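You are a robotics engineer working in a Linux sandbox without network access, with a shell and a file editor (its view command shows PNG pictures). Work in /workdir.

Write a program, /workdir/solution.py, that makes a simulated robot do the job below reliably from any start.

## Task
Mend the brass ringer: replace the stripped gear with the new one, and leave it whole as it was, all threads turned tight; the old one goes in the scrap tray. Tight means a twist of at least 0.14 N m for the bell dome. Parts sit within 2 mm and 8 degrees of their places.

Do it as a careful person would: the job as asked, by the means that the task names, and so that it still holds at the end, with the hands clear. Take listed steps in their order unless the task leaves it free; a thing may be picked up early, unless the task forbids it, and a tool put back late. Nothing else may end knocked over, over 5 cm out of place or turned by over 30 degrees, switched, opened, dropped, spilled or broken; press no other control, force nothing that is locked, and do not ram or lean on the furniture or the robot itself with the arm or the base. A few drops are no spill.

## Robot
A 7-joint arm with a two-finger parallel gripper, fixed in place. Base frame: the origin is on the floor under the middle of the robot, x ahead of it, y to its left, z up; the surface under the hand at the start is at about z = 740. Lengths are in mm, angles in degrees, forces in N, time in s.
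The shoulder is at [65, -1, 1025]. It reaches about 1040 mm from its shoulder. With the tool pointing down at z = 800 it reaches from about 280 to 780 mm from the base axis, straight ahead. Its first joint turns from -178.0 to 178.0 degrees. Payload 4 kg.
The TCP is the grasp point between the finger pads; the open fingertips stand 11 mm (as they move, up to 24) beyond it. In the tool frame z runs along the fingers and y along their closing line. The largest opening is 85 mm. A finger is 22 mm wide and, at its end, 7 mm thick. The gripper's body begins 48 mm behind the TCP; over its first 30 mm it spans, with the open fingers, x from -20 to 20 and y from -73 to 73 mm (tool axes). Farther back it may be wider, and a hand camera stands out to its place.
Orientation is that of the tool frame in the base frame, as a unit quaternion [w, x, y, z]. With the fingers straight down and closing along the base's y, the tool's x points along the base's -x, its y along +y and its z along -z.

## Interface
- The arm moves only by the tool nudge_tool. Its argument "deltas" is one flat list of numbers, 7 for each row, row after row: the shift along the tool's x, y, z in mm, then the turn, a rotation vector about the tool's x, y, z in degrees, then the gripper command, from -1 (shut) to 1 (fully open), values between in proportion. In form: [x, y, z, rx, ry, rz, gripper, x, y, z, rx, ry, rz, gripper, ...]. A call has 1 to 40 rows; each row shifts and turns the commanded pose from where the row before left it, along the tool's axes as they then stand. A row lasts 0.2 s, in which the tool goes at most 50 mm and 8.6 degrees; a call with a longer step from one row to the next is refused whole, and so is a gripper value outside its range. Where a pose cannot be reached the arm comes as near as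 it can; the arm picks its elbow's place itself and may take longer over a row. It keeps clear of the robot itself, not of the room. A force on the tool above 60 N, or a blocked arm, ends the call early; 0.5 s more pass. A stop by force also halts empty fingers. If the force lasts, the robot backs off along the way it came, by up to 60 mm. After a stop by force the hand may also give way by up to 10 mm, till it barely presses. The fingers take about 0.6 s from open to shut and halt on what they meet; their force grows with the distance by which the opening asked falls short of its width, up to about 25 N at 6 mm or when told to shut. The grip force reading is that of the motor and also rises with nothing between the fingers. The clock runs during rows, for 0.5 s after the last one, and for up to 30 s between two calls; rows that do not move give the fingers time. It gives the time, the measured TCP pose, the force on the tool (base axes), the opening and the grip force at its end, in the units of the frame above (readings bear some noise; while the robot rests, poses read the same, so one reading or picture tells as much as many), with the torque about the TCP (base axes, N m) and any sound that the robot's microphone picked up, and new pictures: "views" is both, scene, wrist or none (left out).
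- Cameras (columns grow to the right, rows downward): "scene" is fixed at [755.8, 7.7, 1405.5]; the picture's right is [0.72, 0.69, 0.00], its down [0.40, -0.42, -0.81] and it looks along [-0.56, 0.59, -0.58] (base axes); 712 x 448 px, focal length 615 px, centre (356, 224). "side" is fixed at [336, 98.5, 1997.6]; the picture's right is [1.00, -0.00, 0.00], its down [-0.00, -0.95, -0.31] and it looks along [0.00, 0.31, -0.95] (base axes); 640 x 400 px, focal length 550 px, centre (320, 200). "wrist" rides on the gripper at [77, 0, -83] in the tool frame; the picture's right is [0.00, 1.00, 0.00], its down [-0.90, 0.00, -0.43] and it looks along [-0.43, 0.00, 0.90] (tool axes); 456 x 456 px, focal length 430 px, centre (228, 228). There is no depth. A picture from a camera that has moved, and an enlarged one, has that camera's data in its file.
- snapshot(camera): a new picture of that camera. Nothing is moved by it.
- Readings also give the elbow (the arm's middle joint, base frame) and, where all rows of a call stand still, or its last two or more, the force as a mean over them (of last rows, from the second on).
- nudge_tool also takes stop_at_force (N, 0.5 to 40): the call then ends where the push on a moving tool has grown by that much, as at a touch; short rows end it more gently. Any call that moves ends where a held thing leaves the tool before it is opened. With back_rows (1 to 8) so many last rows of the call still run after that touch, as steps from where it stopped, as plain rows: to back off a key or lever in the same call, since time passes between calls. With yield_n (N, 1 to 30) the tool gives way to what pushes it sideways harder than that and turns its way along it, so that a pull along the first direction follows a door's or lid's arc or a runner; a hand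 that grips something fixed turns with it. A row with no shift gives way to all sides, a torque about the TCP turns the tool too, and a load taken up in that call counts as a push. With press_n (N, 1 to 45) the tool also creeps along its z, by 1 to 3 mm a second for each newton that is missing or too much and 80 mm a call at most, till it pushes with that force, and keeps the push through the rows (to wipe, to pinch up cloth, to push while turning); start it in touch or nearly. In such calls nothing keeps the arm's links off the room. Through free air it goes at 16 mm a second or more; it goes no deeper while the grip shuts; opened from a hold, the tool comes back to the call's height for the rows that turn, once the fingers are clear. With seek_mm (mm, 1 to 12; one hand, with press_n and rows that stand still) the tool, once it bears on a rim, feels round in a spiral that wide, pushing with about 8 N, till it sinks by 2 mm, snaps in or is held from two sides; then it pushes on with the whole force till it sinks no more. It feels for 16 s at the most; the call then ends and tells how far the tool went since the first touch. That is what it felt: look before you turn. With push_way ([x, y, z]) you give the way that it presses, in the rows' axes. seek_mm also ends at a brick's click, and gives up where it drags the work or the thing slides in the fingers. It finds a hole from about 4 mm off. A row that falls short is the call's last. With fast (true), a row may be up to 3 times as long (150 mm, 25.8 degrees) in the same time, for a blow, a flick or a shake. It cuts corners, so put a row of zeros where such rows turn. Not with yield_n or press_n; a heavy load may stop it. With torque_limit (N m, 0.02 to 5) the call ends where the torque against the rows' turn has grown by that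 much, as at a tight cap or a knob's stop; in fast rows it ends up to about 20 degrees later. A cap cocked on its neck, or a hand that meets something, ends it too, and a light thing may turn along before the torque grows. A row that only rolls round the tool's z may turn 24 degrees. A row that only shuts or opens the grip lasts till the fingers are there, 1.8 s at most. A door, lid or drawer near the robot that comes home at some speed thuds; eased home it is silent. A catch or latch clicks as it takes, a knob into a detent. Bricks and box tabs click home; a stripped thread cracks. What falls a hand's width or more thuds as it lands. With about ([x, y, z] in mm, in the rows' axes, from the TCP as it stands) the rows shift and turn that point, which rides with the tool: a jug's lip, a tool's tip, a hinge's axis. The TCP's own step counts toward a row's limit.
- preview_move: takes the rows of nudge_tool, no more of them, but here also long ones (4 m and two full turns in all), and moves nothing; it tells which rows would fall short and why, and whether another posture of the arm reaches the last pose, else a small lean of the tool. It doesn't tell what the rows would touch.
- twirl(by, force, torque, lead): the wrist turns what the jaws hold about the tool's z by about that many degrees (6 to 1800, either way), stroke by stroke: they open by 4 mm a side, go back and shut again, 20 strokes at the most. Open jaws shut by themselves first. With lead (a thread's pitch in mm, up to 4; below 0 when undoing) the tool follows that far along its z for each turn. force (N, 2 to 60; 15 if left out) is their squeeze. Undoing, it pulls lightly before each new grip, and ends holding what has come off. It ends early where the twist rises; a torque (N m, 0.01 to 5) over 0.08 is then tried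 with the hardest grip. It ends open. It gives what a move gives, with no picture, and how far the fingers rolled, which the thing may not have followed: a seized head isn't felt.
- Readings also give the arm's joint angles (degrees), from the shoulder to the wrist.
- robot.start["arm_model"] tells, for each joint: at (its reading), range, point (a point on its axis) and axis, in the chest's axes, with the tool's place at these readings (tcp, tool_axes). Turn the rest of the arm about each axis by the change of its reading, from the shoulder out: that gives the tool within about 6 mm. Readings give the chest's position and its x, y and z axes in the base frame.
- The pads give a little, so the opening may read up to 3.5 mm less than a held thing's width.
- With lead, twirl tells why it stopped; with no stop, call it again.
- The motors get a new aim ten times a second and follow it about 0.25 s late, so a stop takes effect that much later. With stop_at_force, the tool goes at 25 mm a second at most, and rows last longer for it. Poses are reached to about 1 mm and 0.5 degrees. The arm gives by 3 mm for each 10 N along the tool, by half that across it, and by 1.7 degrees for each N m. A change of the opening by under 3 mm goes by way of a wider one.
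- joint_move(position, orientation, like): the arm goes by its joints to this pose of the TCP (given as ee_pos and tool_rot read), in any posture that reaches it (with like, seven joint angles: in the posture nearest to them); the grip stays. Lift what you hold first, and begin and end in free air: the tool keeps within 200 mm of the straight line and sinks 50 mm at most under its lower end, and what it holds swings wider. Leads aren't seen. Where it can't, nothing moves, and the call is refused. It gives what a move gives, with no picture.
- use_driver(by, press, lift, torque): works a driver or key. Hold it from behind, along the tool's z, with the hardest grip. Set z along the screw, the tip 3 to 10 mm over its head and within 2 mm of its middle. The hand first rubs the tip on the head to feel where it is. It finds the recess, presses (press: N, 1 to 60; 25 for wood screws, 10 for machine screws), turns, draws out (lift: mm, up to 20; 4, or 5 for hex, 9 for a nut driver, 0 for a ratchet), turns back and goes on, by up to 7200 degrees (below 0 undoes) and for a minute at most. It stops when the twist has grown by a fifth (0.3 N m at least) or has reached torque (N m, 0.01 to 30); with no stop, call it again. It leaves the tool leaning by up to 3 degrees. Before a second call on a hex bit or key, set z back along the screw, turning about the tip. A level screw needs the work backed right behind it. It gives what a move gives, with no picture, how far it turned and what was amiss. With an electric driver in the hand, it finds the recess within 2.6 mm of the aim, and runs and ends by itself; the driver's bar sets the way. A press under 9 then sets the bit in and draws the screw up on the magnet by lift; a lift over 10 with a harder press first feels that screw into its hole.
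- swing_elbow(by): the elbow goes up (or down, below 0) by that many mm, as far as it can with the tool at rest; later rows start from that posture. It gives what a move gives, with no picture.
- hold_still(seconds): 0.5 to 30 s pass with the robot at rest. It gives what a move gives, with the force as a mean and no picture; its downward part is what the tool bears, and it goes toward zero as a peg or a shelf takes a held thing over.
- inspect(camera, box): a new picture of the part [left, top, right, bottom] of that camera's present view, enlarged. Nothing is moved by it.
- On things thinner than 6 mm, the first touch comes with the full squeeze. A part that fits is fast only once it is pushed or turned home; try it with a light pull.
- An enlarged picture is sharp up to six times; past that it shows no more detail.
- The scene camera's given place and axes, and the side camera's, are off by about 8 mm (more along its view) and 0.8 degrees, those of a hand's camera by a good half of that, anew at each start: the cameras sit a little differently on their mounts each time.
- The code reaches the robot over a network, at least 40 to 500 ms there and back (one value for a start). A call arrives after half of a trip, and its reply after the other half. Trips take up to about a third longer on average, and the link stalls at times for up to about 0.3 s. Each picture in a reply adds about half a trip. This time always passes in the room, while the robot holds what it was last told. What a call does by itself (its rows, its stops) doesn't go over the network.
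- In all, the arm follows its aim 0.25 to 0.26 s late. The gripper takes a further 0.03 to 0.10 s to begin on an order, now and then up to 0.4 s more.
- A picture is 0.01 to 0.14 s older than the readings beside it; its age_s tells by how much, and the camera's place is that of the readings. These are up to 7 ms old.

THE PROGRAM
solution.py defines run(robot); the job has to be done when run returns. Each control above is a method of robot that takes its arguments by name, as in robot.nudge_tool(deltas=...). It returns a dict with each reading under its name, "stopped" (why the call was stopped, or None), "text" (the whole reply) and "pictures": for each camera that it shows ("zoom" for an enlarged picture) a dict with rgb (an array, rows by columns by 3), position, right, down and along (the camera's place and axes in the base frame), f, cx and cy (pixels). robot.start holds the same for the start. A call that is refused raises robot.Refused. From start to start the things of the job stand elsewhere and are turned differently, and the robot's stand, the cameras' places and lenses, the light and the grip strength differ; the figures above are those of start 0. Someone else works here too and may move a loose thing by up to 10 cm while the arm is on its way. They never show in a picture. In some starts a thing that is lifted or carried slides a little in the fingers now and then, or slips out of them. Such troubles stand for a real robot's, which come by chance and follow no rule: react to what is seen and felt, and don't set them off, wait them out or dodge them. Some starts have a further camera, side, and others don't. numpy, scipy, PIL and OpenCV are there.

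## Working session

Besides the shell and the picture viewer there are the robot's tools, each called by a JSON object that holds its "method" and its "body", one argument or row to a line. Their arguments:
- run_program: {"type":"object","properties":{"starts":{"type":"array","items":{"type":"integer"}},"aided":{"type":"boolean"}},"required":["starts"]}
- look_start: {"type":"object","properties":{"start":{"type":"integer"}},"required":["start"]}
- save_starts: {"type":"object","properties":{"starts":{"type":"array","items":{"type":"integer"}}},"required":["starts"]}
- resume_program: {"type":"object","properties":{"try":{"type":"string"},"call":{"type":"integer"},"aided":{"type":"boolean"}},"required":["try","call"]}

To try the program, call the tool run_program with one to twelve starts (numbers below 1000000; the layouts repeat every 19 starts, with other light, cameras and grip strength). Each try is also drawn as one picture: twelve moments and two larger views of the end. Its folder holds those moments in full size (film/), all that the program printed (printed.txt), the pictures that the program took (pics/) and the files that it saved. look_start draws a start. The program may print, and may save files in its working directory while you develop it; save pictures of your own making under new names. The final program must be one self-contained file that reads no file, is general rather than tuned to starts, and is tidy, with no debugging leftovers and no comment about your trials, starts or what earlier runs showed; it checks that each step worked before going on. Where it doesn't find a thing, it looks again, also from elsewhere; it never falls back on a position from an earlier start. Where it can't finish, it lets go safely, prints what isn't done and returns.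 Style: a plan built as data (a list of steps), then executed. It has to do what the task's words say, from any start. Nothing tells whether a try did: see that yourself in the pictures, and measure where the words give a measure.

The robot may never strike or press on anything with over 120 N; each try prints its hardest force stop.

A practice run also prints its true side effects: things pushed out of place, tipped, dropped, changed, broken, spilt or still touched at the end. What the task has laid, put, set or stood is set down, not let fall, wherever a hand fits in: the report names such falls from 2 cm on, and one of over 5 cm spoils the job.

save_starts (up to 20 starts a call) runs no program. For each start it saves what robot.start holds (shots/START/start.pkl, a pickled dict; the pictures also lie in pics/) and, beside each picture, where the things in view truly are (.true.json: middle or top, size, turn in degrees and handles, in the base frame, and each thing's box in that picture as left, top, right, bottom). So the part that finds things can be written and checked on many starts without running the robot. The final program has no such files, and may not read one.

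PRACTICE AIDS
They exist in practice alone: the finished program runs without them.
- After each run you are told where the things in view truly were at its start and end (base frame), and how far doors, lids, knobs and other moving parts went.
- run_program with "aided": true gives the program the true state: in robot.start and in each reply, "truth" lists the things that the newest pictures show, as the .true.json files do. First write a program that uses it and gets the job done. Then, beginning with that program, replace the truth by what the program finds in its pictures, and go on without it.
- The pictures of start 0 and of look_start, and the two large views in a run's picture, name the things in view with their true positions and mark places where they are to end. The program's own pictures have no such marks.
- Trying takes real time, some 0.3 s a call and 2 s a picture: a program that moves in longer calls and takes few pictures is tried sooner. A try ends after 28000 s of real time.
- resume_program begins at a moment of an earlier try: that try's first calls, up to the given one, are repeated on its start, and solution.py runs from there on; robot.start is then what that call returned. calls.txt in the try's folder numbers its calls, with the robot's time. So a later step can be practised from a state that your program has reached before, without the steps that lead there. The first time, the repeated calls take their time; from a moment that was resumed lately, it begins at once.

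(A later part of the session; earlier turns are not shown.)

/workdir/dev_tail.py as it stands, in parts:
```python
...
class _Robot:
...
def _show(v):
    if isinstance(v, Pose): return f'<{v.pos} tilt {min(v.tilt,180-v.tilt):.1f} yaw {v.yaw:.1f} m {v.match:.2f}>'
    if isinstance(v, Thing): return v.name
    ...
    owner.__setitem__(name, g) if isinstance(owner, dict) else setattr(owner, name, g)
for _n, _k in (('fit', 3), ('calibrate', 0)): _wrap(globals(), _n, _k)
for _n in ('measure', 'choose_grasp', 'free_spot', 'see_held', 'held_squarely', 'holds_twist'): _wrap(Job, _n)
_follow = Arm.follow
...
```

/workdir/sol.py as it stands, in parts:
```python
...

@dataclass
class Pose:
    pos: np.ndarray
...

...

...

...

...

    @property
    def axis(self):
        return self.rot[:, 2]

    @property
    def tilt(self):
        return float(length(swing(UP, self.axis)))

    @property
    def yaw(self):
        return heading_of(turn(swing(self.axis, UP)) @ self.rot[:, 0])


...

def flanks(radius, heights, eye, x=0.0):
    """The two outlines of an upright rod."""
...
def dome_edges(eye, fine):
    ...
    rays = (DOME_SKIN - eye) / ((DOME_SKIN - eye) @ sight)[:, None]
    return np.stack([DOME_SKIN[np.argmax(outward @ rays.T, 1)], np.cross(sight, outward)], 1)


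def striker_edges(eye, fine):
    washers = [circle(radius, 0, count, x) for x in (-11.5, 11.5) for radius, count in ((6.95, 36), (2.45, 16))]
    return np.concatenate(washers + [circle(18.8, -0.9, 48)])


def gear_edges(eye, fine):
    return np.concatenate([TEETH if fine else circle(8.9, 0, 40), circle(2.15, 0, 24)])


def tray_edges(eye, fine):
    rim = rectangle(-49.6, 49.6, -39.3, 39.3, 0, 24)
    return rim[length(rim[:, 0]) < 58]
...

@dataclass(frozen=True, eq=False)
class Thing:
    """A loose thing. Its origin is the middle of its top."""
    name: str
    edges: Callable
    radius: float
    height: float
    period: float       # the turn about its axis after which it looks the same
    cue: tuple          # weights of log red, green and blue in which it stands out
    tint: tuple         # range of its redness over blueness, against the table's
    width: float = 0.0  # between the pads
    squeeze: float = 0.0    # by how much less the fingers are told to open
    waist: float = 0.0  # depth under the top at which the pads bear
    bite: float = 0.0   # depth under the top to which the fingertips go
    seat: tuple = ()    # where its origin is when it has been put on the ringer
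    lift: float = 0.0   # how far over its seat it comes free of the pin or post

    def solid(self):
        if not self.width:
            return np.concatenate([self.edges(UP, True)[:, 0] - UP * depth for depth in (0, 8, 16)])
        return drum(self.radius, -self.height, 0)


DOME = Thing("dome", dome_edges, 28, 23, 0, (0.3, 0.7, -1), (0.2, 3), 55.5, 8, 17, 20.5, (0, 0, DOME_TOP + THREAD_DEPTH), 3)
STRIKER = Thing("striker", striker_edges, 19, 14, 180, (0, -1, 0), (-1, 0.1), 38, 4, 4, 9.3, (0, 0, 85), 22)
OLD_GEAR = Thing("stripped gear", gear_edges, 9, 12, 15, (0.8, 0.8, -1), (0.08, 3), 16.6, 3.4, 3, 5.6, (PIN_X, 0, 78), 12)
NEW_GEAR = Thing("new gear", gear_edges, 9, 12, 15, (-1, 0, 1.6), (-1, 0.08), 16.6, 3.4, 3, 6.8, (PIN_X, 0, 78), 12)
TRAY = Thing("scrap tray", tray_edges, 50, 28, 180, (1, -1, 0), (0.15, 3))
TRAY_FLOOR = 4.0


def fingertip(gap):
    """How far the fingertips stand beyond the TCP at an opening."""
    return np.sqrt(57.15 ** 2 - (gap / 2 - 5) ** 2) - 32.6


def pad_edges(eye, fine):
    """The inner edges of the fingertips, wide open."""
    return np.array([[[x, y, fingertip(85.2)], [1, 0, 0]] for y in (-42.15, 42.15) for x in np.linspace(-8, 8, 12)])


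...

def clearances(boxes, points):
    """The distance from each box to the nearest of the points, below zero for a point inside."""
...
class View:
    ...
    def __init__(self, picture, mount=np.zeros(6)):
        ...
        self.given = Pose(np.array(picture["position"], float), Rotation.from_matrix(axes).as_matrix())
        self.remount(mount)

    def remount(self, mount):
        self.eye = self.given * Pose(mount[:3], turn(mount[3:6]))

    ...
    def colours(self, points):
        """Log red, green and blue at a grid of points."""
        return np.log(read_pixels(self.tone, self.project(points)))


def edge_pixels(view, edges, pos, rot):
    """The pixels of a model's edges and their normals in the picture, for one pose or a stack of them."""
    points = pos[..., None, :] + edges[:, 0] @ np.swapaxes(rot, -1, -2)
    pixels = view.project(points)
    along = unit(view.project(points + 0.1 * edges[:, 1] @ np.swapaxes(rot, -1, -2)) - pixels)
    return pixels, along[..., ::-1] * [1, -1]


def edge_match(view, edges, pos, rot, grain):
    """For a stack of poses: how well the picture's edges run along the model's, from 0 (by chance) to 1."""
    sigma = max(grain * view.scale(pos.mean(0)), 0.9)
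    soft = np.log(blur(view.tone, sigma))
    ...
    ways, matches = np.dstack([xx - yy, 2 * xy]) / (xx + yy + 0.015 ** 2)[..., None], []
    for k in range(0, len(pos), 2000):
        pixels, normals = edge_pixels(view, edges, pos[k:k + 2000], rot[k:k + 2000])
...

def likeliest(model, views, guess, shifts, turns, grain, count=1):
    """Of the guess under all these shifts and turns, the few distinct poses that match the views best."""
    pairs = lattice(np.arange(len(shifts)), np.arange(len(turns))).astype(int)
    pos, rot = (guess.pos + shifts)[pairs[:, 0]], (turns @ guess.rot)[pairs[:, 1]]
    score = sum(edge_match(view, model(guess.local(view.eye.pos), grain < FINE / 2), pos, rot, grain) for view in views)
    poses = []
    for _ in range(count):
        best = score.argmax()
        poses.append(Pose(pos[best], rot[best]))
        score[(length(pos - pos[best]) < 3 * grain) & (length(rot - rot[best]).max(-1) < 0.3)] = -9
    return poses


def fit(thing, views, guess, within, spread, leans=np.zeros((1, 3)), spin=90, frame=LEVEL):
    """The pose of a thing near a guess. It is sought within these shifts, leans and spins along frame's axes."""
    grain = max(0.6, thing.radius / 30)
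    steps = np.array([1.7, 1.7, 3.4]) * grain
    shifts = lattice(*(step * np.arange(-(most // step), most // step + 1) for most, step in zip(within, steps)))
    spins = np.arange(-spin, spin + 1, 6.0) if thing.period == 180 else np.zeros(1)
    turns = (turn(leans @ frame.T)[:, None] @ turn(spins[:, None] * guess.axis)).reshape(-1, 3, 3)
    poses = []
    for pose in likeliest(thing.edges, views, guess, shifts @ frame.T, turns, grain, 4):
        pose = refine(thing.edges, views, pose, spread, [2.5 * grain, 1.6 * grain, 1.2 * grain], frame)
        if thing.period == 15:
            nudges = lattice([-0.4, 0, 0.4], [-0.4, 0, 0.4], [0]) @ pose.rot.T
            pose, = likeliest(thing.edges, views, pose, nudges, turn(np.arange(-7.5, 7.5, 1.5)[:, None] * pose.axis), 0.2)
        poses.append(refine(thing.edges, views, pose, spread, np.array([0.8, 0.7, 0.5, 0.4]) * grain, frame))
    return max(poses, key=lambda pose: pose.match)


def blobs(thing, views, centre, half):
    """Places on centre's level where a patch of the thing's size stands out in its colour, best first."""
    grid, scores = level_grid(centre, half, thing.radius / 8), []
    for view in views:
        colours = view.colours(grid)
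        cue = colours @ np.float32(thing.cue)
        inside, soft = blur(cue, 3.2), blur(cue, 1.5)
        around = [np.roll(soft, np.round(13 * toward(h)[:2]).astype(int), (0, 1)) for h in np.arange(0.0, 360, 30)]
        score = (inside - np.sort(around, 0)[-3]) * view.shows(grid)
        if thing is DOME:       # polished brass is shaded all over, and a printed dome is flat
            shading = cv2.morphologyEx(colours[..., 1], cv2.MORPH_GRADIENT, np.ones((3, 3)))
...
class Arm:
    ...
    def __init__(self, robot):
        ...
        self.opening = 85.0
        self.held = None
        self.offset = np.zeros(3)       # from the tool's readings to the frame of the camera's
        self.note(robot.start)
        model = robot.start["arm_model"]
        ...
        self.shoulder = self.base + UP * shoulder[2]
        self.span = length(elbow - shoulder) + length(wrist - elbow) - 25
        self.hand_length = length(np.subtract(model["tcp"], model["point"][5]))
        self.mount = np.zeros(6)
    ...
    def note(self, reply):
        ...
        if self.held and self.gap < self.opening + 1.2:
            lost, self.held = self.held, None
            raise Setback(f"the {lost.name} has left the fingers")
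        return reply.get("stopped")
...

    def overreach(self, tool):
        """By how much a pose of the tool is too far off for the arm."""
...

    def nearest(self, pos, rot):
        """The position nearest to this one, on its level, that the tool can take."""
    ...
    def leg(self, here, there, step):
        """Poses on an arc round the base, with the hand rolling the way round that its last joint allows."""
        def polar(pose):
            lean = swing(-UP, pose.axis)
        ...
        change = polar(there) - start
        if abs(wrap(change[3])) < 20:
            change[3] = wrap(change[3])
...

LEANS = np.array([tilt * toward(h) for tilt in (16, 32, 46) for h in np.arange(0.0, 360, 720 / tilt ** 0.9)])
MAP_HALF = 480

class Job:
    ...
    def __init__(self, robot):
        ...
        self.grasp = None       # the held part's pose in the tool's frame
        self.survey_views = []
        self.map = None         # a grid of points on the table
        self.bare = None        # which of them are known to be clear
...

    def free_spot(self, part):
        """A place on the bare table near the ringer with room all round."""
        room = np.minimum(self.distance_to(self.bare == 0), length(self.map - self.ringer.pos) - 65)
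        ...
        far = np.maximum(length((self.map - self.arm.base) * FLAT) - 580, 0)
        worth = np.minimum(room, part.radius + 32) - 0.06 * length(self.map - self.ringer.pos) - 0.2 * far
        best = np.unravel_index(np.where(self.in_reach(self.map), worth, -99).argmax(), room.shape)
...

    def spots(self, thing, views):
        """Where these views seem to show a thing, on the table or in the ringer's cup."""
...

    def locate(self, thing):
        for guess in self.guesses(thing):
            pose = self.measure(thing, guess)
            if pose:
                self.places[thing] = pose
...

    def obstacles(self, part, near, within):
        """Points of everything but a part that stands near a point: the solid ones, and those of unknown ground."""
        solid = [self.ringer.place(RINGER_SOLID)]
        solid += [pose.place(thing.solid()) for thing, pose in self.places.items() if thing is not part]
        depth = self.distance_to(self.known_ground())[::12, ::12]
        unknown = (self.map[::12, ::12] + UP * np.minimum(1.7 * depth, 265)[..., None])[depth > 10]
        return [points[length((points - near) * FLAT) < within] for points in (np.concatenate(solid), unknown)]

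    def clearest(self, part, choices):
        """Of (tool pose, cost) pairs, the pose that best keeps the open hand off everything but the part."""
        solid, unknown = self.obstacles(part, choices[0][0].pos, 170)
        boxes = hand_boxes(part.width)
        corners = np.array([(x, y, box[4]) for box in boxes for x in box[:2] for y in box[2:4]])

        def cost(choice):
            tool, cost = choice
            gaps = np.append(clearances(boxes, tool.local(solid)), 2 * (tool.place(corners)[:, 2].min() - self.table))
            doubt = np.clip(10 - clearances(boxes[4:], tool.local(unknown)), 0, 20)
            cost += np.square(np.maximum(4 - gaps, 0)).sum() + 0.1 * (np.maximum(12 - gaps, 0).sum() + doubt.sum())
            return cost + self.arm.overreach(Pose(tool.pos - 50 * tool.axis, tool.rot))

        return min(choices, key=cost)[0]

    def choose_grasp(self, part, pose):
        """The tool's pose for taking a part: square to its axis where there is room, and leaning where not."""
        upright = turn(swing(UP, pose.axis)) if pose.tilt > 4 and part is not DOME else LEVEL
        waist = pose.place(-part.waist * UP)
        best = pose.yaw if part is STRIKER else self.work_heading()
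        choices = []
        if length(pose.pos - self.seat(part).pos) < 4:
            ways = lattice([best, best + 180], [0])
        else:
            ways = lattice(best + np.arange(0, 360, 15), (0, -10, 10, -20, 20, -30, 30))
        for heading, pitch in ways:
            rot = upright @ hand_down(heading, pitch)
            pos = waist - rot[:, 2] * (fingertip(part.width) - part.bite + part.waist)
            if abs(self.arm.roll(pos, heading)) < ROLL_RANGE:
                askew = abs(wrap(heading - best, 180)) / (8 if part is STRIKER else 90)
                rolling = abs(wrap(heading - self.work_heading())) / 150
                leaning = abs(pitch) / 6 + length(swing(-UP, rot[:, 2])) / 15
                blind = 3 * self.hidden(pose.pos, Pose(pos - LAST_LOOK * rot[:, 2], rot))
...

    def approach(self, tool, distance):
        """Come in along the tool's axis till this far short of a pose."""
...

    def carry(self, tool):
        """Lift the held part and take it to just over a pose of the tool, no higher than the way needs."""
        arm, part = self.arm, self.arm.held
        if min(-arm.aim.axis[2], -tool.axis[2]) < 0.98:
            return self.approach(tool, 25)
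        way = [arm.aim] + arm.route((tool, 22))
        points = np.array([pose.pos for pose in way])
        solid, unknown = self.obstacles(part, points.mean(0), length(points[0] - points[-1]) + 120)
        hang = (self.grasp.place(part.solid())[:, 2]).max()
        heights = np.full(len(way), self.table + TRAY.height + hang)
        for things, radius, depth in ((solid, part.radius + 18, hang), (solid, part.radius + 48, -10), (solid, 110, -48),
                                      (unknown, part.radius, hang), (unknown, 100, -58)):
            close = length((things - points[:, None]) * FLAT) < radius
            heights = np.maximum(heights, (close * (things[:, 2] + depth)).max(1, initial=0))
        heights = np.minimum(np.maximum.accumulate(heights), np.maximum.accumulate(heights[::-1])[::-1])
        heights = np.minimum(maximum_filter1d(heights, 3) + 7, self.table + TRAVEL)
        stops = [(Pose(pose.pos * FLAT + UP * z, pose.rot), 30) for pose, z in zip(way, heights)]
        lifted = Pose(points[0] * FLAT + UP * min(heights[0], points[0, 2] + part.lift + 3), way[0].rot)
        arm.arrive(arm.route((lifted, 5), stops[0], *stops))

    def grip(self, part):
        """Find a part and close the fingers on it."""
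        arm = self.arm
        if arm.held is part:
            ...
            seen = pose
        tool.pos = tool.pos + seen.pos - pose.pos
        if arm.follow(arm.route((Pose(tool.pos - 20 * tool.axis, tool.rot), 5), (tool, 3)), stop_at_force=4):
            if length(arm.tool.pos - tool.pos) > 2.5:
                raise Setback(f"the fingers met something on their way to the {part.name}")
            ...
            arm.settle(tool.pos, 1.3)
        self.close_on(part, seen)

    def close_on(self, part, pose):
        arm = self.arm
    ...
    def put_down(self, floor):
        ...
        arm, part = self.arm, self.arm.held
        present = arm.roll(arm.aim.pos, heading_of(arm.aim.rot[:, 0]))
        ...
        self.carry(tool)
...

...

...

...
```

```bash
cd /workdir && cp sol.py sol_v2.py && cat > edit1.py <<'E'
s=open('sol.py').read()
def rep(old,new):
    global s
    assert s.count(old)==1,(s.count(old),old)
    s=s.replace(old,new)
def between(a,b,new):
    global s
    assert s.count(a)==1,(s.count(a),a)
    i=s.index(a); j=s.index(b,i)
    s=s[:i]+new+s[j:]

# ---- shapes
between('def flanks(','BOLTS =','''def cog(count, root, tip, root_angle, tip_angle):
    tooth = (root, -root_angle), (tip, -tip_angle), (tip, tip_angle), (root, root_angle)
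    return polygon(np.array([radius * toward(360 / count * k + a) for k in range(count) for radius, a in tooth]), 1)


def flanks(radius, heights, eye, x=0.0):
    """The two outlines of an upright rod."""
    side = radius * toward(heading_of(eye - [x, 0, 0]) + 90)
    return np.array([[sign * side + [x, 0, z], UP] for sign in (1, -1) for z in heights])


def stack_edges(eye, tiers, outlines, top_marks, bottom_marks):
    """What shows of discs (radius, top, bottom) on one axis with these outlines, and of the marks on their ends."""
    slant = unit(eye)[2]
    edges = top_marks if slant > 0.3 else bottom_marks if slant < -0.3 else []
    for (radius, top, bottom), outline in zip(tiers, outlines):
        edges = edges + [outline + [z * UP, 0 * UP] for z, facing in ((top, slant), (bottom, -slant)) if facing > -0.7]
        if abs(slant) < 0.7:
            edges.append(flanks(radius, np.linspace(bottom + 0.5, top - 0.5, 8), eye))
    edges = np.concatenate(edges)
    rays = edges[:, None, 0] + np.arange(0.5, 40)[:, None] * unit(eye - edges[:, None, 0])
    inside = [(length(rays * FLAT) < radius - 1) & (rays[..., 2] < top) & (rays[..., 2] > bottom)
              for radius, top, bottom in tiers]
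    return edges[~np.any(inside, (0, 2))]


DOME_SKIN = np.concatenate([circle(28, -23, 180)[:, 0]] + [
    circle(28 * np.cos(a), 13.5 * (np.sin(a) - 1), 180)[:, 0] for a in np.linspace(0, 1.5, 16)])
DOME_TIERS = (12, 0, -4), (20, -4, -10), (28, -10, -23)
STRIKER_TIERS = (18.8, -0.9, -7.2), (6, -7.2, -14)
GEAR_TIERS = (9, 0, -7), (5.2, -7, -12)
COGS = cog(24, 8.15, 9.47, 4.6, 1.55), cog(12, 4.35, 5.9, 10, 3)
''')
between('def striker_edges','def tray_edges','''def striker_edges(eye, fine):
    washers = [circle(radius, 0, count, x) for x in (-11.5, 11.5) for radius, count in ((6.95, 36), (2.45, 16))]
    return stack_edges(eye, STRIKER_TIERS, [circle(18.8, 0, 48), circle(6, 0, 24)], washers, [circle(3, -14, 16)])


def gear_edges(eye, fine):
    outlines = COGS if fine else (circle(8.9, 0, 40), circle(5.1, 0, 24))
    return stack_edges(eye, GEAR_TIERS, outlines, [circle(2.15, 0, 24)], [circle(2.15, -12, 24)])


''')
rep('''    return np.stack([DOME_SKIN[np.argmax(outward @ rays.T, 1)], np.cross(sight, outward)], 1)
''','''    outline = np.stack([DOME_SKIN[np.argmax(outward @ rays.T, 1)], np.cross(sight, outward)], 1)
    return np.concatenate([outline, circle(26.5, -23, 48)]) if sight[2] > 0.2 else outline
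''')
between('@dataclass(frozen=True, eq=False)','def fingertip','''@dataclass(frozen=True, eq=False)
class Thing:
    """A loose thing. Its origin is the middle of its top."""
    name: str
    edges: Callable
    solid: np.ndarray   # points that fill it
    radius: float
    height: float
    period: float       # the turn about its axis after which it looks the same
    cue: tuple          # weights of log red, green and blue in which it stands out
    tint: tuple         # range of its redness over blueness, against the table's
    width: float = 0.0  # between the pads
    squeeze: float = 0.0    # by how much less the fingers are told to open
    waist: float = 0.0  # depth under the top at which the pads bear
    bite: float = 0.0   # depth under the top to which the fingertips go
    seat: tuple = ()    # where its origin is when it has been put on the ringer
    lift: float = 0.0   # how far over its seat it comes free of the pin or post

    def middle(self, pose):
        return pose.place(-self.height / 2 * UP)

    def lowest(self, pose):
        return pose.place(self.solid)[:, 2].min()

    def resting(self, rot, floor):
        """Its pose when it lies turned like this with its middle over a point of the floor."""
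        pose = Pose(np.zeros(3), rot)
        return Pose(floor - self.middle(pose) * FLAT - self.lowest(pose) * UP, rot)


def filled(tiers):
    return np.concatenate([drum(radius, bottom, top) for radius, top, bottom in tiers])


TRAY_FLOOR = 4.0
TRAY_SOLID = np.concatenate([rectangle(-48, 48, -38, 38, z, 24)[:, 0] for z in (4, -4, -12, -20, -28)])
DOME = Thing("dome", dome_edges, filled(DOME_TIERS), 28, 23, 0, (0.3, 0.7, -1), (0.2, 3),
             55.5, 8, 17.5, 20.5, (0, 0, DOME_TOP + THREAD_DEPTH), 3)
STRIKER = Thing("striker", striker_edges, filled(STRIKER_TIERS), 19, 14, 180, (0, -1, 0), (-1, 0.1),
                38, 4, 4, 9.3, (0, 0, 85), 22)
OLD_GEAR = Thing("stripped gear", gear_edges, filled(GEAR_TIERS), 9, 12, 30, (0.8, 0.8, -1), (0.08, 3),
                 16.6, 3.4, 3.5, 5.6, (PIN_X, 0, 78), 12)
NEW_GEAR = Thing("new gear", gear_edges, filled(GEAR_TIERS), 9, 12, 30, (-1, 0, 1.6), (-1, 0.08),
                 16.6, 3.4, 3.5, 6.8, (PIN_X, 0, 78), 12)
TRAY = Thing("scrap tray", tray_edges, TRAY_SOLID, 50, 28, 180, (1, -1, 0), (0.15, 3))


''')
rep('''def clearances(boxes, points):''','''def front_corners(boxes):
    return np.array([(x, y, box[4]) for box in boxes for x in box[:2] for y in box[2:4]])


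def clearances(boxes, points):''')

# ---- vision
rep('''        self.remount(mount)

    def remount''','''        self.remount(mount)
        self.edge_fields = {}

    def remount''')
rep('''        return np.log(read_pixels(self.tone, self.project(points)))

''','''        return np.log(read_pixels(self.tone, self.project(points)))

    def edge_field(self, sigma):
        """At each pixel, the way that the blurred picture's edges run, as a vector of twice that angle."""
        if sigma not in self.edge_fields:
            soft = np.log(blur(self.tone, sigma))
            gx, gy = (cv2.Sobel(soft, -1, *order, scale=sigma / 8) for order in ((1, 0), (0, 1)))
            xx, yy, xy = ((a * b).mean(-1) for a, b in ((gx, gx), (gy, gy), (gx, gy)))
            self.edge_fields[sigma] = np.dstack([xx - yy, 2 * xy]) / (xx + yy + 0.015 ** 2)[..., None]
        return self.edge_fields[sigma]

''')
between('    sigma = max(grain * view.scale','    for k in range(0, len(pos), 2000)','''    ways, matches = view.edge_field(round(max(grain * view.scale(pos.mean(0)), 0.9), 1)), []
''')
between('def likeliest','def blobs','''def likeliest(model, views, guess, shifts, turns, grain, count=1):
    """Of the guess under all these shifts and turns, the few distinct poses that match the views best."""
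    pairs = lattice(np.arange(len(shifts)), np.arange(len(turns))).astype(int)
    pos, rot = (guess.pos + shifts)[pairs[:, 0]], (turns @ guess.rot)[pairs[:, 1]]
    score = np.mean([edge_match(view, model(guess.local(view.eye.pos), grain < FINE / 2), pos, rot, grain)
                     for view in views], 0)
    poses = []
    for _ in range(count):
        best = score.argmax()
        poses.append(Pose(pos[best], rot[best], score[best]))
        score[(length(pos - pos[best]) < 3 * grain) & (length(rot - rot[best]).max(-1) < 0.3)] = -9
    return poses


def fit(thing, views, guess, within, spread, leans=np.zeros((1, 3)), spin=90, frame=LEVEL):
    """The pose of a thing near a guess. It is sought within these shifts, leans and spins along frame's axes."""
    grain = max(0.6, thing.radius / 30)
    steps = np.array([1.7, 1.7, 3.4]) * grain
    shifts = lattice(*(step * np.arange(-(most // step), most // step + 1) for most, step in zip(within, steps)))
    spins = np.arange(-spin, spin + 1, 6.0) if thing.period == 180 else np.zeros(1)
    turns = (turn(leans @ frame.T)[:, None] @ turn(spins[:, None] * guess.axis)).reshape(-1, 3, 3)
    poses = []
    for pose in likeliest(spun(thing, guess), views, guess, shifts @ frame.T, turns, grain, 4):
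        pose = refine(thing.edges, views, pose, spread, [2.5 * grain, 1.6 * grain, 1.2 * grain], frame)
        if thing.period == 30:
            nudges = lattice([-0.4, 0, 0.4], [-0.4, 0, 0.4], [0]) @ pose.rot.T
            pose, = likeliest(thing.edges, views, pose, nudges, turn(np.arange(-15, 15, 1.5)[:, None] * pose.axis), 0.2)
        poses.append(refine(thing.edges, views, pose, spread, np.array([0.8, 0.7, 0.5, 0.4]) * grain, frame))
    return max(poses, key=lambda pose: pose.match)


ATTITUDES = [turn(tilt * toward(heading)) for tilt in np.arange(0.0, 181, 15)
             for heading in np.linspace(0, 360, 1 + int(20 * np.sin(np.radians(tilt))), endpoint=False)]


def merit(thing, view, pose):
    """A pose's match, weighed by how much there is to see of the thing that way up."""
    return (pose.match - 0.3) * len(thing.edges(pose.local(view.eye.pos), True)) ** 0.5


def fit_any_way_up(thing, view, floor, within):
    """The pose of a part that lies near a point of the floor, whichever way up."""
    grain = 0.5 + thing.radius / 40
    shifts = level_grid(np.zeros(3), within, 1.7 * grain).reshape(-1, 3)
    rough = [likeliest(thing.edges, [view], thing.resting(rot, floor), shifts, LEVEL[None], grain)[0] for rot in ATTITUDES]
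    poses = []
    for pose in sorted(rough, key=lambda pose: -pose.match):
        if len(poses) < 8 and all(length(swing(pose.axis, other.axis)) > 25 for other in poses):
            poses.append(pose)
    poses = [fit(thing, [view], pose, (1.1, 1.1, 0), (5, 5, 3, 10, 10, 10)) for pose in poses]
    return max(poses, key=partial(merit, thing, view))


''')
s=s.replace('likeliest(spun(thing, guess), views','likeliest(thing.edges, views')

# ---- the arm
rep('''        self.span = length(elbow - shoulder) + length(wrist - elbow) - 25
''','''        self.upper_arm, self.forearm = length(elbow - shoulder), length(wrist - elbow)
''')
rep('''        self.held = None
        self.offset''','''        self.held = None
        self.lost = None                # a part that has left the fingers
        self.offset''')
rep('''            lost, self.held = self.held, None
            raise Setback(f"the {lost.name} has left the fingers")''','''            self.lost, self.held = self.held, None
            raise Setback(f"the {self.lost.name} has left the fingers")''')
between('    def overreach(self, tool)','    def nearest(self, pos','''    def posture(self, tool):
        """With the elbow up: how far the wrist is from the shoulder, how far it bends, and its last joint's turn."""
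        line = tool.pos - self.hand_length * tool.axis - self.shoulder
        span = length(line)
        dip = np.arccos(np.clip((self.forearm ** 2 + span ** 2 - self.upper_arm ** 2) / (2 * self.forearm * span), -1, 1))
        forearm = (np.cos(dip) * unit(line) + np.sin(dip) * unit(np.cross(np.cross(UP, line), line))) @ tool.rot
        return span, length(swing(UP, forearm)), heading_of(forearm)

    def overreach(self, tool):
        """By how much a pose of the tool is too far off for the arm."""
        return max(self.posture(tool)[0] + 25 - self.upper_arm - self.forearm, 0)

    def strain(self, tool):
        """How near a pose of the tool takes the arm to its limits, or to a straight wrist. Zero if it is easy."""
        span, bend, roll = self.posture(tool)
        return self.overreach(tool) + 2 * np.maximum([280 - span, 15 - bend, bend - 108, abs(roll) - 158], 0).sum()

''')
between('        def polar(pose):','        if abs(wrap(change[3])) < 20','''        def polar(pose, joint):
            lean = swing(-UP, pose.axis)
            roll = joint + wrap(self.roll(pose.pos, heading_of(turn(-lean) @ pose.rot[:, 0])) - joint)
            return np.array([self.azimuth(pose.pos), length((pose.pos - self.base) * FLAT), pose.pos[2], roll, *lean])

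        start = polar(here, self.wrist_roll if here is self.aim else self.posture(here)[2])
        change = polar(there, self.posture(there)[2]) - start
''')

# ---- the job
between('LEANS = np.array','MAP_HALF','')
rep('''        self.survey_views = []
''','''        self.failed_grasps = []
        self.survey_views = []
''')
between('    def spots(self, thing, views)','    def two_views_END' if False else '    def locate(self, thing)','''    def floor_under(self, point):
        """The point of the table, or of the ringer's cup, that lies under a point."""
        return self.above(point, CUP_FLOOR if length((point - self.ringer.pos) * FLAT) < 25 else 0)

    def spots(self, thing, views):
        """Where these views seem to show a thing, on the table or in the ringer's cup."""
        off_table = self.distance_to(self.known_ground())
        others = [(other, pose) for other, pose in self.places.items() if other is not thing and other is not TRAY]
        on_table = []
        for spot in blobs(thing, views, self.above(self.ringer.pos, 0.8 * thing.height), MAP_HALF - 10):
            col, row, _ = np.round(spot - self.map[0, 0]).astype(int)
            taken = any(length(spot - pose.pos) < other.radius for other, pose in others)
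            if off_table[row, col] < thing.radius + 15 and self.in_reach(spot) and not taken:
                on_table.append(self.above(spot, thing.height))
        in_cup = blobs(thing, views, self.above(self.ringer.pos, CUP_FLOOR + thing.height), 50) if thing.width else []
        for spot in sorted(on_table[:10], key=self.on_plate) + in_cup[:2]:
            pose = Pose(spot, LEVEL)
            if any(view.shows(spot) and self.has_colour(thing, pose, view) for view in views):
                yield pose

    def has_colour(self, thing, pose, view):
        low, high = thing.tint
        ring = circle(0.6 * thing.radius, -thing.waist / 2, 24)[:, 0]
        return low < redness(view, pose.place(ring)) - self.table_redness < high

    def guesses(self, thing):
        """Where to look for a thing: where it was, then what shows from ever farther places over the table."""
        if thing in self.places:
            yield self.places[thing]
        else:
            yield from itertools.islice(self.spots(thing, self.survey_views), 2)
        last, visited, tried = self.places.get(thing, self.ringer).pos, [], []
        for count in range(12):
            if count % 2 == 0:
                places = self.map[::16, ::16][self.known_ground()[::16, ::16]]
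                places = [p for p in places[self.in_reach(places)] if all(length(p - v) > 150 for v in visited)]
                if not places:
                    return
                visited.append(min(places, key=lambda p: length((p - last) * FLAT)))
            heading = self.arm.easy_heading(visited[-1], self.ringer.yaw + 180 * count)
            views = self.two_views(visited[-1] + 40 * toward(heading), heading, LOOKOUT, self.arm.look)
            self.bare |= bare_table(views, self.map)
            fresh = (pose for pose in self.spots(thing, views) if sum(length(pose.pos - p) < 8 for p in tried) < 2)
            for pose in itertools.islice(fresh, 3):
                tried.append(pose.pos)
                yield pose
            if count == 0 and thing.width:
                yield thing.resting(LEVEL, self.floor_under(self.ringer.pos))

    def measure(self, thing, guess):
        """The pose of a thing from a close view, or None if it is not near the guess."""
        middle = thing.middle(guess)
        height = max(TRAVEL, guess.pos[2] - self.table + 70) if thing.width else LOOKOUT - 50
        tools = [Pose(self.above(middle, height), hand_down(heading)) for heading in self.headings(middle)]
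        self.travel(middle, min(tools, key=partial(self.hidden, guess.pos)).rot, height)
        slack = 20 if length((middle - self.ringer.pos) * FLAT) < 0.01 else 7 + 0.2 * thing.radius
        view = self.arm.zoom(middle, 1.1 * thing.radius + slack + 5)
        pose = fit(thing, [view], Pose(guess.pos, turn(UP * guess.yaw)), (slack, slack, 0), (5, 5, 5, 10, 10, 10))
        if thing.width:
            tumbled = fit_any_way_up(thing, view, middle * FLAT + thing.lowest(guess) * UP, slack)
            if merit(thing, view, tumbled) > 1.1 * merit(thing, view, pose):
                pose = tumbled
        return pose if pose.match > SEEN and self.has_colour(thing, pose, view) else None

''')
rep('''    def locate(self, thing):
''','''    def locate(self, thing):
        if self.arm.lost is thing:
            self.places[thing], self.arm.lost = thing.resting(LEVEL, self.floor_under(self.arm.tool.pos)), None
''')
between('    def obstacles(self','    def approach(self','''    def obstacles(self, part, near, within):
        """Points of everything but a part that stands near a point: the solid ones, and those of unknown ground."""
        solid = [self.ringer.place(RINGER_SOLID)]
        solid += [pose.place(thing.solid) for thing, pose in self.places.items() if thing is not part]
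        depth = self.distance_to(self.known_ground())[::12, ::12]
        unknown = (self.map[::12, ::12] + UP * np.minimum(1.7 * depth, 265)[..., None])[depth > 10]
        return [points[length((points - near) * FLAT) < within] for points in (np.concatenate(solid), unknown)]

    def crowding(self, part, near):
        """A function that tells how badly the open hand fits in at a pose near a point, and how it strains the arm."""
        solid, unknown = self.obstacles(part, near, 280)
        boxes = hand_boxes(part.width)
        body = front_corners(boxes[4:])

        def cost(tool):
            gaps = np.append(clearances(boxes, tool.local(solid)), tool.place(body)[:, 2].min() - self.table - 4)
            doubt = np.clip(10 - clearances(boxes[4:], tool.local(unknown)), 0, 20)
            close = np.square(np.maximum(4 - gaps, 0)).sum() + 0.1 * (np.maximum(12 - gaps, 0).sum() + doubt.sum())
            return close + max(self.arm.strain(tool), self.arm.strain(Pose(tool.pos - 50 * tool.axis, tool.rot)))

        return cost

    def grasps(self, part, pose):
        """Poses of the tool for taking a part, each with a cost that is least when it is square to the part's axis."""
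        upright = turn(swing(UP, pose.axis)) if pose.tilt > (12 if part is DOME else 4) else LEVEL
        best = pose.yaw if part is STRIKER else self.work_heading()
        tips, floor = front_corners(hand_boxes(part.width)[:4]), part.lowest(pose)
        if length(pose.pos - self.seat(part).pos) < 4:
            ways = lattice([best, best + 180], [0], [0], [0])
        else:
            first = heading_of(pose.axis) if 20 < pose.tilt < 160 else best
            ways = lattice(first + np.arange(0, 360, 15), np.arange(-180, 180, 10), (0, -5, 5), (0, 2.5))
        for heading, pitch, aside, short in ways:
            rot = upright @ hand_down(heading, pitch)
            (rise, _, drop), lean = rot[2], length(swing(-UP, rot[:, 2]))
            if lean > 66:
                continue
            depth = part.bite - part.waist + 3 * abs(np.sin(np.radians(pitch))) - short
            tool = Pose(pose.place(-part.waist * UP) + rot @ [aside, 0, depth - fingertip(part.width)], rot)
            sunk = max(floor + 1.2 - tool.place(tips)[:, 2].min(), 0)
            slide = min(sunk / abs(rise), 10 - abs(aside)) if abs(rise) > 0.1 else 0
            back = (sunk - slide * abs(rise)) / -drop
            tool.pos = tool.place([slide * np.sign(rise), 0, -back])
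            askew = abs(wrap(heading - best, 180)) / (8 if part is STRIKER and pose.tilt < 20 else 90)
            rolling = abs(wrap(heading_of(rot[:, 0]) - self.work_heading())) / 150
            crooked = 0 if part is OLD_GEAR else abs(pitch) / 6
            weak = 0.3 * abs(aside) + short + 4 * max(2 + back - depth, 0)
            yield tool, askew + rolling + crooked + lean / 15 + weak

    def choose_grasp(self, part, pose):
        crowding = self.crowding(part, pose.pos)

        def trouble(tool):
            failed = sum(length(tool.pos - other.pos) < 4 and length(turn_vector(tool.rot @ other.rot.T)) < 20
                         for other in self.failed_grasps)
            blind = self.hidden(pose.pos, Pose(tool.pos - LAST_LOOK * tool.axis, tool.rot))
            return crowding(tool) + 10 * failed + 3 * blind

        return cheapest(self.grasps(part, pose), trouble)

    def choose_setting(self, part, floor):
        """The tool's pose for setting the held part down over a point, as nearly upright as the hand allows."""
        arm, crowding = self.arm, self.crowding(part, floor)
        tips, present = front_corners(hand_boxes(part.width)[:4]), arm.roll(arm.aim.pos, heading_of(arm.aim.rot[:, 0]))
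        choices = []
        for heading, pitch in lattice(self.headings(floor), np.arange(-35, 66, 5)):
            pose = part.resting(hand_down(heading, pitch) @ self.grasp.rot, floor)
            tool = pose * self.grasp.inverse()
            drop = max(floor[2] - tool.place(tips)[:, 2].min(), 0)
            crooked = 0 if part is OLD_GEAR else pose.tilt / 4
            cost = crooked + abs(pitch) / 15 + drop / 4 + abs(arm.roll(floor, heading) - present) / 90
            choices.append((Pose(tool.pos + drop * UP, tool.rot), cost))

        def trouble(tool):
            pose = tool * self.grasp
            if pose.tilt < 20 or part is OLD_GEAR:
                return crowding(tool)
            rot = hand_down(heading_of(-pose.axis), min(pose.tilt, 60))       # for the grasp that will follow
            return crowding(tool) + min(crowding(Pose(part.middle(pose) - 20 * rot[:, 2], rot)), 5)

        return cheapest(choices, trouble)

''')
between('    def carry(self, tool)','    def grip(self, part)','''    def carry(self, tool):
        """Lift the held part and take it to just over a pose of the tool, no higher than the way needs."""
        arm, part = self.arm, self.arm.held
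        load = self.grasp.place(part.solid)
        (x0, y0, _), (x1, y1, front) = load.min(0), load.max(0)
        boxes = np.vstack([hand_boxes(part.width), (x0, x1, y0, y1, front)]) + (-8, 8, -8, 8, 0)
        corners = np.concatenate([load, front_corners(hand_boxes(part.width))])

        def clear_height(pose):
            near = np.concatenate(self.obstacles(part, pose.pos, 140 + 140 * length(pose.axis * FLAT)))
            z = self.table + TRAY.height + 7 - (corners @ pose.rot[2]).min()
            while z < self.table + TRAVEL and clearances(boxes, (near - pose.pos * FLAT - UP * z) @ pose.rot).min() < 7:
                z += 3
            return z

        lifted = Pose(arm.aim.pos - (part.lift + 3 + 30 * length(arm.aim.axis * FLAT)) * arm.aim.axis, arm.aim.rot)
        way = [lifted] + arm.leg(lifted, tool, 22)
        heights = np.array([clear_height(pose) for pose in way])
        heights = np.minimum(np.maximum.accumulate(heights), np.maximum.accumulate(heights[::-1])[::-1])
        stops = [(Pose(pose.pos * FLAT + UP * z, pose.rot), 30) for pose, z in zip(way, maximum_filter1d(heights, 3))]
        arm.arrive(arm.route(*[(lifted, 5)] * (arm.aim.pos[2] < heights[0]), stops[0], *stops))

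''')
rep('''        tool.pos = tool.pos + seen.pos - pose.pos
''','''        tool.pos = tool.pos + seen.pos - pose.pos
        self.failed_grasps.append(tool)
''')
rep('''        self.close_on(part, seen)
''','''        self.close_on(part, seen)
        self.failed_grasps = []
''')
between('''        present = arm.roll(arm.aim.pos, heading_of(arm.aim.rot[:, 0]))
        tool = self.clearest''','        self.carry(tool)','''        tool = self.choose_setting(part, floor)
''')
rep('''    def free_spot(self, part):
        """A place on the bare table near the ringer with room all round."""''','''    def free_spot(self, part, margin=32):
        """A place on the bare table near the ringer, if possible with this much room all round the part."""''')
rep('np.minimum(room, part.radius + 32)','np.minimum(room, part.radius + margin)')
rep('''        self.grip(part)
        if not self.held_squarely(part):
            self.put_down(self.free_spot(part))
            self.grip(part)
        hover''','''        self.grip_squarely(part)
        hover''')
rep('''    def askew(self, part, pose):''','''    def grip_squarely(self, part):
        """Take a part, setting it down and taking it anew till it is the right way up in the fingers."""
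        for _ in range(6):
            self.grip(part)
            if self.held_squarely(part):
                return
            self.put_down(self.free_spot(part, 65))
        raise Setback(f"the {part.name} is not the right way up")

    def askew(self, part, pose):''')
rep('abs(error[2]) > 2.5 or pose.tilt > 6','not -5 < error[2] < 2.5 or pose.tilt > 7')
rep('''@dataclass
class Pose:''','''def cheapest(choices, further_cost):
    """Of (choice, cost) pairs, the choice that is cheapest with a further cost, which is never below zero."""
    best, least = None, np.inf
    for choice, cost in sorted(choices, key=lambda pair: pair[1]):
        if cost < least:
            best, least = min((best, least), (choice, cost + further_cost(choice)), key=lambda pair: pair[1])
    return best


@dataclass
class Pose:''')
open('sol.py','w').write(s)
E
python edit1.py && cat > t42.py <<'E'
from u import *
M=pickle.load(open('runs/032_start1/state.pkl','rb'))['mount']
fs=sorted(glob.glob('keep/033/*zoom.png'))
vs=[PV(f,M) for f in fs]
for k,v in enumerate(vs):
    th,fl=(NEW_GEAR,np.array([265,325,740.])) if k<5 else (STRIKER,np.array([215,463,740.]))
    t=time.time(); p=fit(th,[v],th.resting(LEVEL,fl),(9,9,0),(5,5,5,10,10,10)); t1=time.time()
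    q=fit_any_way_up(th,v,fl,9)
    print(k,p.pos,round(p.tilt),round(float(p.match),2),round(merit(th,v,p),1),'|',q.pos,round(q.tilt),round(float(q.match),2),round(merit(th,v,q),1),round(t1-t,1),round(time.time()-t1,1))
class R: start=pickle.load(open('shots/1/start.pkl','rb'))
a=Arm(R)
for tgt,cases in ((np.array([267.,327,746]),((0,0,60,-.9),(-90,25,50,-166),(-90,55,60,-168),(0,-12,60,-41))),(np.array([213.,466,747]),((0,0,60,-43),(0,25,60,-97),(-90,25,50,-143),(-90,55,60,-154)))):
    for r,p,d,j in cases:
        rot=hand_down(a.azimuth(tgt)+r,p); print(r,p,np.round(a.posture(Pose(tgt-d*rot[:,2],rot))),j)
E
python t42.py
```

```text
0 [266.37 327.88 752.66] 1 0.27 -0.4 | [266.28 327.68 740.29] 180 0.68 4.9 0.8 7.1
1 [266.5  327.76 747.37] 1 0.99 7.5 | [266.5  327.76 747.58] 2 0.99 7.5 0.8 6.3
2 [266.89 327.27 747.47] 0 0.97 7.4 | [266.9  327.26 747.66] 1 0.98 7.4 0.6 4.2
3 [262.12 329.58 751.5 ] 2 0.24 -0.7 | [267.13 327.22 740.53] 180 0.69 5.1 0.4 4.3
4 [266.24 327.54 751.97] 1 0.22 -0.9 | [266.37 327.68 740.19] 180 0.62 4.1 0.8 4.2
5 [211.87 466.74 753.19] 0 0.9 7.4 | [212.14 466.96 753.63] 1 0.91 7.5 0.7 3.0
6 [211.85 467.35 754.23] 5 0.86 6.9 | [212.2  467.42 754.28] 1 0.91 7.6 0.7 3.3
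7 [212.98 467.07 754.15] 5 0.95 8.0 | [212.99 467.09 754.2 ] 5 0.95 8.0 0.8 2.9
8 [212.99 466.63 754.33] 1 0.9 7.5 | [212.69 466.95 755.21] 2 0.91 7.5 1.0 3.2
9 [211.59 466.37 753.72] 0 0.91 7.6 | [212.01 467.2  754.56] 4 0.7 5.0 1.3 3.7
0 0 [398.  32.   0.] -0.9
-90 25 [ 418.   43. -140.] -166
-90 55 [ 496.   72. -160.] -168
0 -12 [471.  51.  -0.] -41
0 0 [499.  44.   0.] -43
0 25 [339.   5. 180.] -97
-90 25 [ 516.   53. -128.] -143
-90 55 [ 580.   80. -147.] -154
```

```bash
cd /workdir && python - <<'E'
s=open('sol.py').read()
s=s.replace("cog(12, 4.35, 5.9, 10, 3)","cog(12, 4.35, 5.9, 10, 3) @ turn(7.5 * UP)")
open('sol.py','w').write(s)
E
python t42.py | head -10
```

```text
0 [266.37 327.88 752.66] 1 0.27 -0.4 | [266.31 327.71 740.38] 180 0.95 8.4 0.7 6.0
1 [266.5  327.76 747.37] 1 0.99 7.5 | [266.5  327.76 747.58] 2 0.99 7.5 0.4 5.8
2 [266.89 327.27 747.47] 0 0.97 7.4 | [266.9  327.26 747.66] 1 0.98 7.4 0.4 3.2
3 [262.12 329.58 751.5 ] 2 0.24 -0.7 | [267.11 327.22 740.56] 180 0.95 8.5 0.3 3.1
4 [266.24 327.54 751.97] 1 0.22 -0.9 | [266.37 327.69 740.21] 180 0.89 7.5 0.3 4.1
5 [211.87 466.74 753.19] 0 0.9 7.4 | [212.14 466.96 753.63] 1 0.91 7.5 1.2 3.3
6 [211.85 467.35 754.23] 5 0.86 6.9 | [212.2  467.42 754.28] 1 0.91 7.6 0.6 4.4
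7 [212.98 467.07 754.15] 5 0.95 8.0 | [212.99 467.09 754.2 ] 5 0.95 8.0 0.6 2.4
8 [212.99 466.63 754.33] 1 0.9 7.5 | [212.69 466.95 755.21] 2 0.91 7.5 0.7 2.7
9 [211.59 466.37 753.72] 0 0.91 7.6 | [212.01 467.2  754.56] 4 0.7 5.0 0.7 2.8
```

```bash
cd /workdir && cat > t43.py <<'E'
from u import *
M=pickle.load(open('runs/032_start1/state.pkl','rb'))['mount']
fs=sorted(glob.glob('keep/033/*zoom.png'))
def dbg(thing,view,floor,within=9):
    grain = 0.5 + thing.radius / 40
    shifts = level_grid(np.zeros(3), within, 1.7 * grain).reshape(-1, 3)
    rough = [likeliest(thing.edges, [view], thing.resting(rot, floor), shifts, LEVEL[None], grain)[0] for rot in ATTITUDES]
    poses = []
    for pose in sorted(rough, key=lambda pose: -pose.match):
        if len(poses) < 8 and all(length(swing(pose.axis, other.axis)) > 25 for other in poses):
            poses.append(pose)
    for p in poses+[rough[-1]]:
        q=fit(thing, [view], p, (1.1, 1.1, 0), (5, 5, 3, 10, 10, 10))
        print(p.pos,round(p.tilt),round(heading_of(p.axis)),round(float(p.match),2),'->',q.pos,round(q.tilt),round(float(q.match),2),round(merit(thing,view,q),1))
dbg(NEW_GEAR,PV(fs[1],M),np.array([265,325,740.]));print()
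dbg(STRIKER,PV(fs[9],M),np.array([215,463,740.]))
E
python t43.py
```

```text
[266.7  327.4  752.91] 30 -162 0.82 -> [266.39 327.77 753.82] 27 0.36 0.6
[266.39 328.29 752.98] 30 54 0.79 -> [266.49 328.28 751.98] 23 0.5 2.2
[266.25 327.4  752.99] 30 -18 0.76 -> [267.03 327.78 752.31] 27 0.29 -0.1
[266.56 328.29 752.94] 30 126 0.76 -> [266.18 328.02 752.67] 19 0.56 2.8
[265.86 327.79 752.97] 30 -90 0.72 -> [266.46 327.56 752.87] 24 0.33 0.3
[265.86 327.09 752.  ] 0 0 0.63 -> [266.5  327.76 747.58] 2 0.99 7.5
[270.09 333.22 744.47] 150 54 0.6 -> [269.8  332.95 743.47] 151 0.29 -0.2
[265.86 324.31 742.32] 165 -90 0.55 -> [266.09 325.02 742.87] 166 0.42 1.5
[267.09 327.09 740.  ] 0 -90 0.52 -> [266.51 327.77 740.33] 180 0.98 8.8

[212.54 466.51 755.04] 15 30 0.66 -> [212.01 467.2  754.56] 4 0.7 5.0
[213.6  469.73 758.36] 45 30 0.59 -> [213.17 469.77 758.64] 41 0.27 -0.3
[212.63 467.11 744.  ] 165 -90 0.58 -> [212.58 466.79 744.25] 166 0.34 0.4
[213.06 473.69 760.02] 75 72 0.56 -> [213.58 472.45 760.45] 71 0.41 1.4
[212.   472.1  758.37] 45 78 0.55 -> [213.16 471.01 758.59] 44 0.28 -0.2
[210.97 470.42 755.06] 15 -90 0.54 -> [212.25 468.46 755.8 ] 9 0.54 3.3
[217.02 467.59 755.82] 120 -130 0.51 -> [215.89 467.84 755.44] 118 0.27 -0.3
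[212.23 473.41 755.63] 30 126 0.51 -> [212.34 473.19 754.62] 26 0.28 -0.2
[222.57 468.92 739.1 ] 0 -90 0.48 -> [222.15 467.82 739.23] 178 0.2 -1.0
```

```bash
cd /workdir && cat > ed.py <<'E'
s=open('/workdir/sol.py').read()
def rep(old,new):
    global s
    assert s.count(old)==1,(s.count(old),old)
    s=s.replace(old,new)
def between(a,b,new):
    global s
    assert s.count(a)==1,(s.count(a),a)
    i=s.index(a); j=s.index(b,i)
    s=s[:i]+new+s[j:]
def save(): open('/workdir/sol.py','w').write(s)
E
cat > e2.py <<'E'
from ed import *
between('def fit(thing, views','def blobs','''def polish(thing, views, pose, spread, frame=LEVEL):
    """Refine a rough pose, and find a gear's teeth on the way."""
    pose = refine(thing.edges, views, pose, spread, np.array([2.5, 1.6, 1.2]) * thing.grain, frame)
    if thing.edges is gear_edges:
        nudges = lattice([-0.4, 0, 0.4], [-0.4, 0, 0.4], [0]) @ pose.rot.T
        pose, = likeliest(thing.edges, views, pose, nudges, turn(np.arange(-15, 15, 1.5)[:, None] * pose.axis), 0.2)
    return refine(thing.edges, views, pose, spread, np.array([0.8, 0.7, 0.5, 0.4]) * thing.grain, frame)


def fit(thing, views, guess, within, spread, leans=np.zeros((1, 3)), spin=90, frame=LEVEL):
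    """The pose of a thing near a guess. It is sought within these shifts, leans and spins along frame's axes."""
    steps = np.array([1.7, 1.7, 3.4]) * thing.grain
    shifts = lattice(*(step * np.arange(-(most // step), most // step + 1) for most, step in zip(within, steps)))
    turns = (turn(leans @ frame.T)[:, None] @ thing.spins(guess, spin, 6)).reshape(-1, 3, 3)
    rough = likeliest(thing.edges, views, guess, shifts @ frame.T, turns, thing.grain, 4)
    return max((polish(thing, views, pose, spread, frame) for pose in rough), key=lambda pose: pose.match)


def fit_any_way_up(part, view, guess, within):
    """The pose of a part that lies near a guess and as low: upright, upside down or else at any tilt."""
    def merit(pose):
        return (pose.match - 0.3) * np.sqrt(len(part.edges(pose.local(view.eye.pos), True)))

    floor, spread = part.middle(guess) * FLAT + part.lowest(guess) * UP, (5, 5, 5, 10, 10, 10)
    poses = [fit(part, [view], part.resting(turn([tilt, 0, 0]), floor), (within, within, 0), spread) for tilt in (0, 180)]
    if max(poses, key=merit).match < 0.78:
        shifts = level_grid(np.zeros(3), within, 1.7 * part.grain).reshape(-1, 3)
        for tilt in range(15, 180, 15):
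            headings = np.linspace(0, 360, 2 + int(22 * np.sin(np.radians(tilt))), endpoint=False)
            rough = [likeliest(part.edges, [view], pose, shifts, part.spins(pose, 80, 20), part.grain)[0]
                     for pose in (part.resting(turn(tilt * toward(heading)), floor) for heading in headings)]
            poses += [polish(part, [view], pose, spread) for pose in sorted(rough, key=lambda pose: -pose.match)[:4]]
    return max(poses, key=merit)


''')
rep('''    def middle(self, pose):''','''    @property
    def grain(self):
        """The size of the details that a rough fit goes by."""
        return max(0.6, self.radius / 30)

    def spins(self, pose, most, step):
        """The turns about its axis that a rough fit has to try."""
        return turn((np.zeros(1) if self.round else np.arange(-most, most + 1, step))[:, None] * pose.axis)

    def middle(self, pose):''')
rep('''    period: float       # the turn about its axis after which it looks the same
''','''    round: bool         # whether it looks about the same however it is turned about its axis
''')
rep('28, 23, 0, (0.3','28, 23, True, (0.3'); rep('19, 14, 180,','19, 14, False,'); rep('9, 12, 30, (0.8','9, 12, True, (0.8'); rep('9, 12, 30, (-1','9, 12, True, (-1'); rep('50, 28, 180,','50, 28, False,')
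between('''        pose = fit(thing, [view], Pose(guess.pos, turn(UP * guess.yaw))''','        return pose if pose.match > SEEN and','''        if thing.width:
            pose = fit_any_way_up(thing, view, guess, slack)
        else:
            pose = fit(thing, [view], guess, (slack, slack, 0), (5, 5, 5, 1, 1, 10))
''')
save()
E
python e2.py; cat > t42.py <<'E'
from u import *
M=pickle.load(open('runs/032_start1/state.pkl','rb'))['mount']
fs=sorted(glob.glob('keep/033/*zoom.png'))
vs=[PV(f,M) for f in fs]
for k,v in enumerate(vs):
    th,fl=(NEW_GEAR,np.array([265,325,740.])) if k<5 else (STRIKER,np.array([215,463,740.]))
    t=time.time(); q=fit_any_way_up(th,v,th.resting(LEVEL,fl),9)
    print(k,q.pos,round(q.tilt),round(float(q.match),2),round(time.time()-t,1))
t=time.time(); q=fit_any_way_up(NEW_GEAR,vs[5],NEW_GEAR.resting(LEVEL,np.array([215,463,740.])),9); print(q.match,time.time()-t)
t=time.time(); q=fit_any_way_up(STRIKER,vs[0],STRIKER.resting(LEVEL,np.array([265,325,740.])),11); print(q.match,time.time()-t)
E
python t42.py
cat > x2.py <<'E'
def run(robot):
    robot = _Robot(robot)
    job = restore(robot, '032_start1', 1, {DOME: (406, 366, 763, 0), STRIKER: (213, 466, 754, 16), TRAY: (472, 483.6, 762, -6), NEW_GEAR: (265, 325, 752, 0)})
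    carry_out(job, 'fit', Job.fit_part, NEW_GEAR)
E
sed -i "s/for _n, _k in (('fit', 3), ('calibrate', 0))/for _n, _k in (('fit', 3), ('calibrate', 0), ('fit_any_way_up', 1))/; s/'measure', 'choose_grasp',/'measure', 'choose_grasp', 'choose_setting',/; s/tilt {min(v.tilt,180-v.tilt):.1f} yaw {v.yaw:.1f}/tilt {v.tilt:.1f} to {heading_of(v.axis):.0f} x {heading_of(v.rot[:,0]):.1f}/" dev_tail.py
cat sol.py dev_tail.py dev_resume.py x2.py > solution.py
```

```text
0 [266.31 327.72 740.39] 180 0.95 0.6
1 [266.51 327.77 740.34] 180 0.98 0.7
2 [266.89 327.25 740.45] 180 0.98 0.6
3 [267.1  327.23 740.58] 180 0.95 0.6
4 [266.38 327.7  740.22] 180 0.89 0.7
5 [211.87 466.74 753.19] 0 0.9 1.9
6 [211.85 467.35 754.23] 5 0.86 1.9
7 [212.98 467.07 754.15] 5 0.95 2.1
8 [212.99 466.63 754.33] 1 0.9 1.8
9 [211.59 466.37 753.72] 0 0.91 2.1
0.2032014614018104 9.053990125656128
0.18602244001582066 52.48440980911255
```

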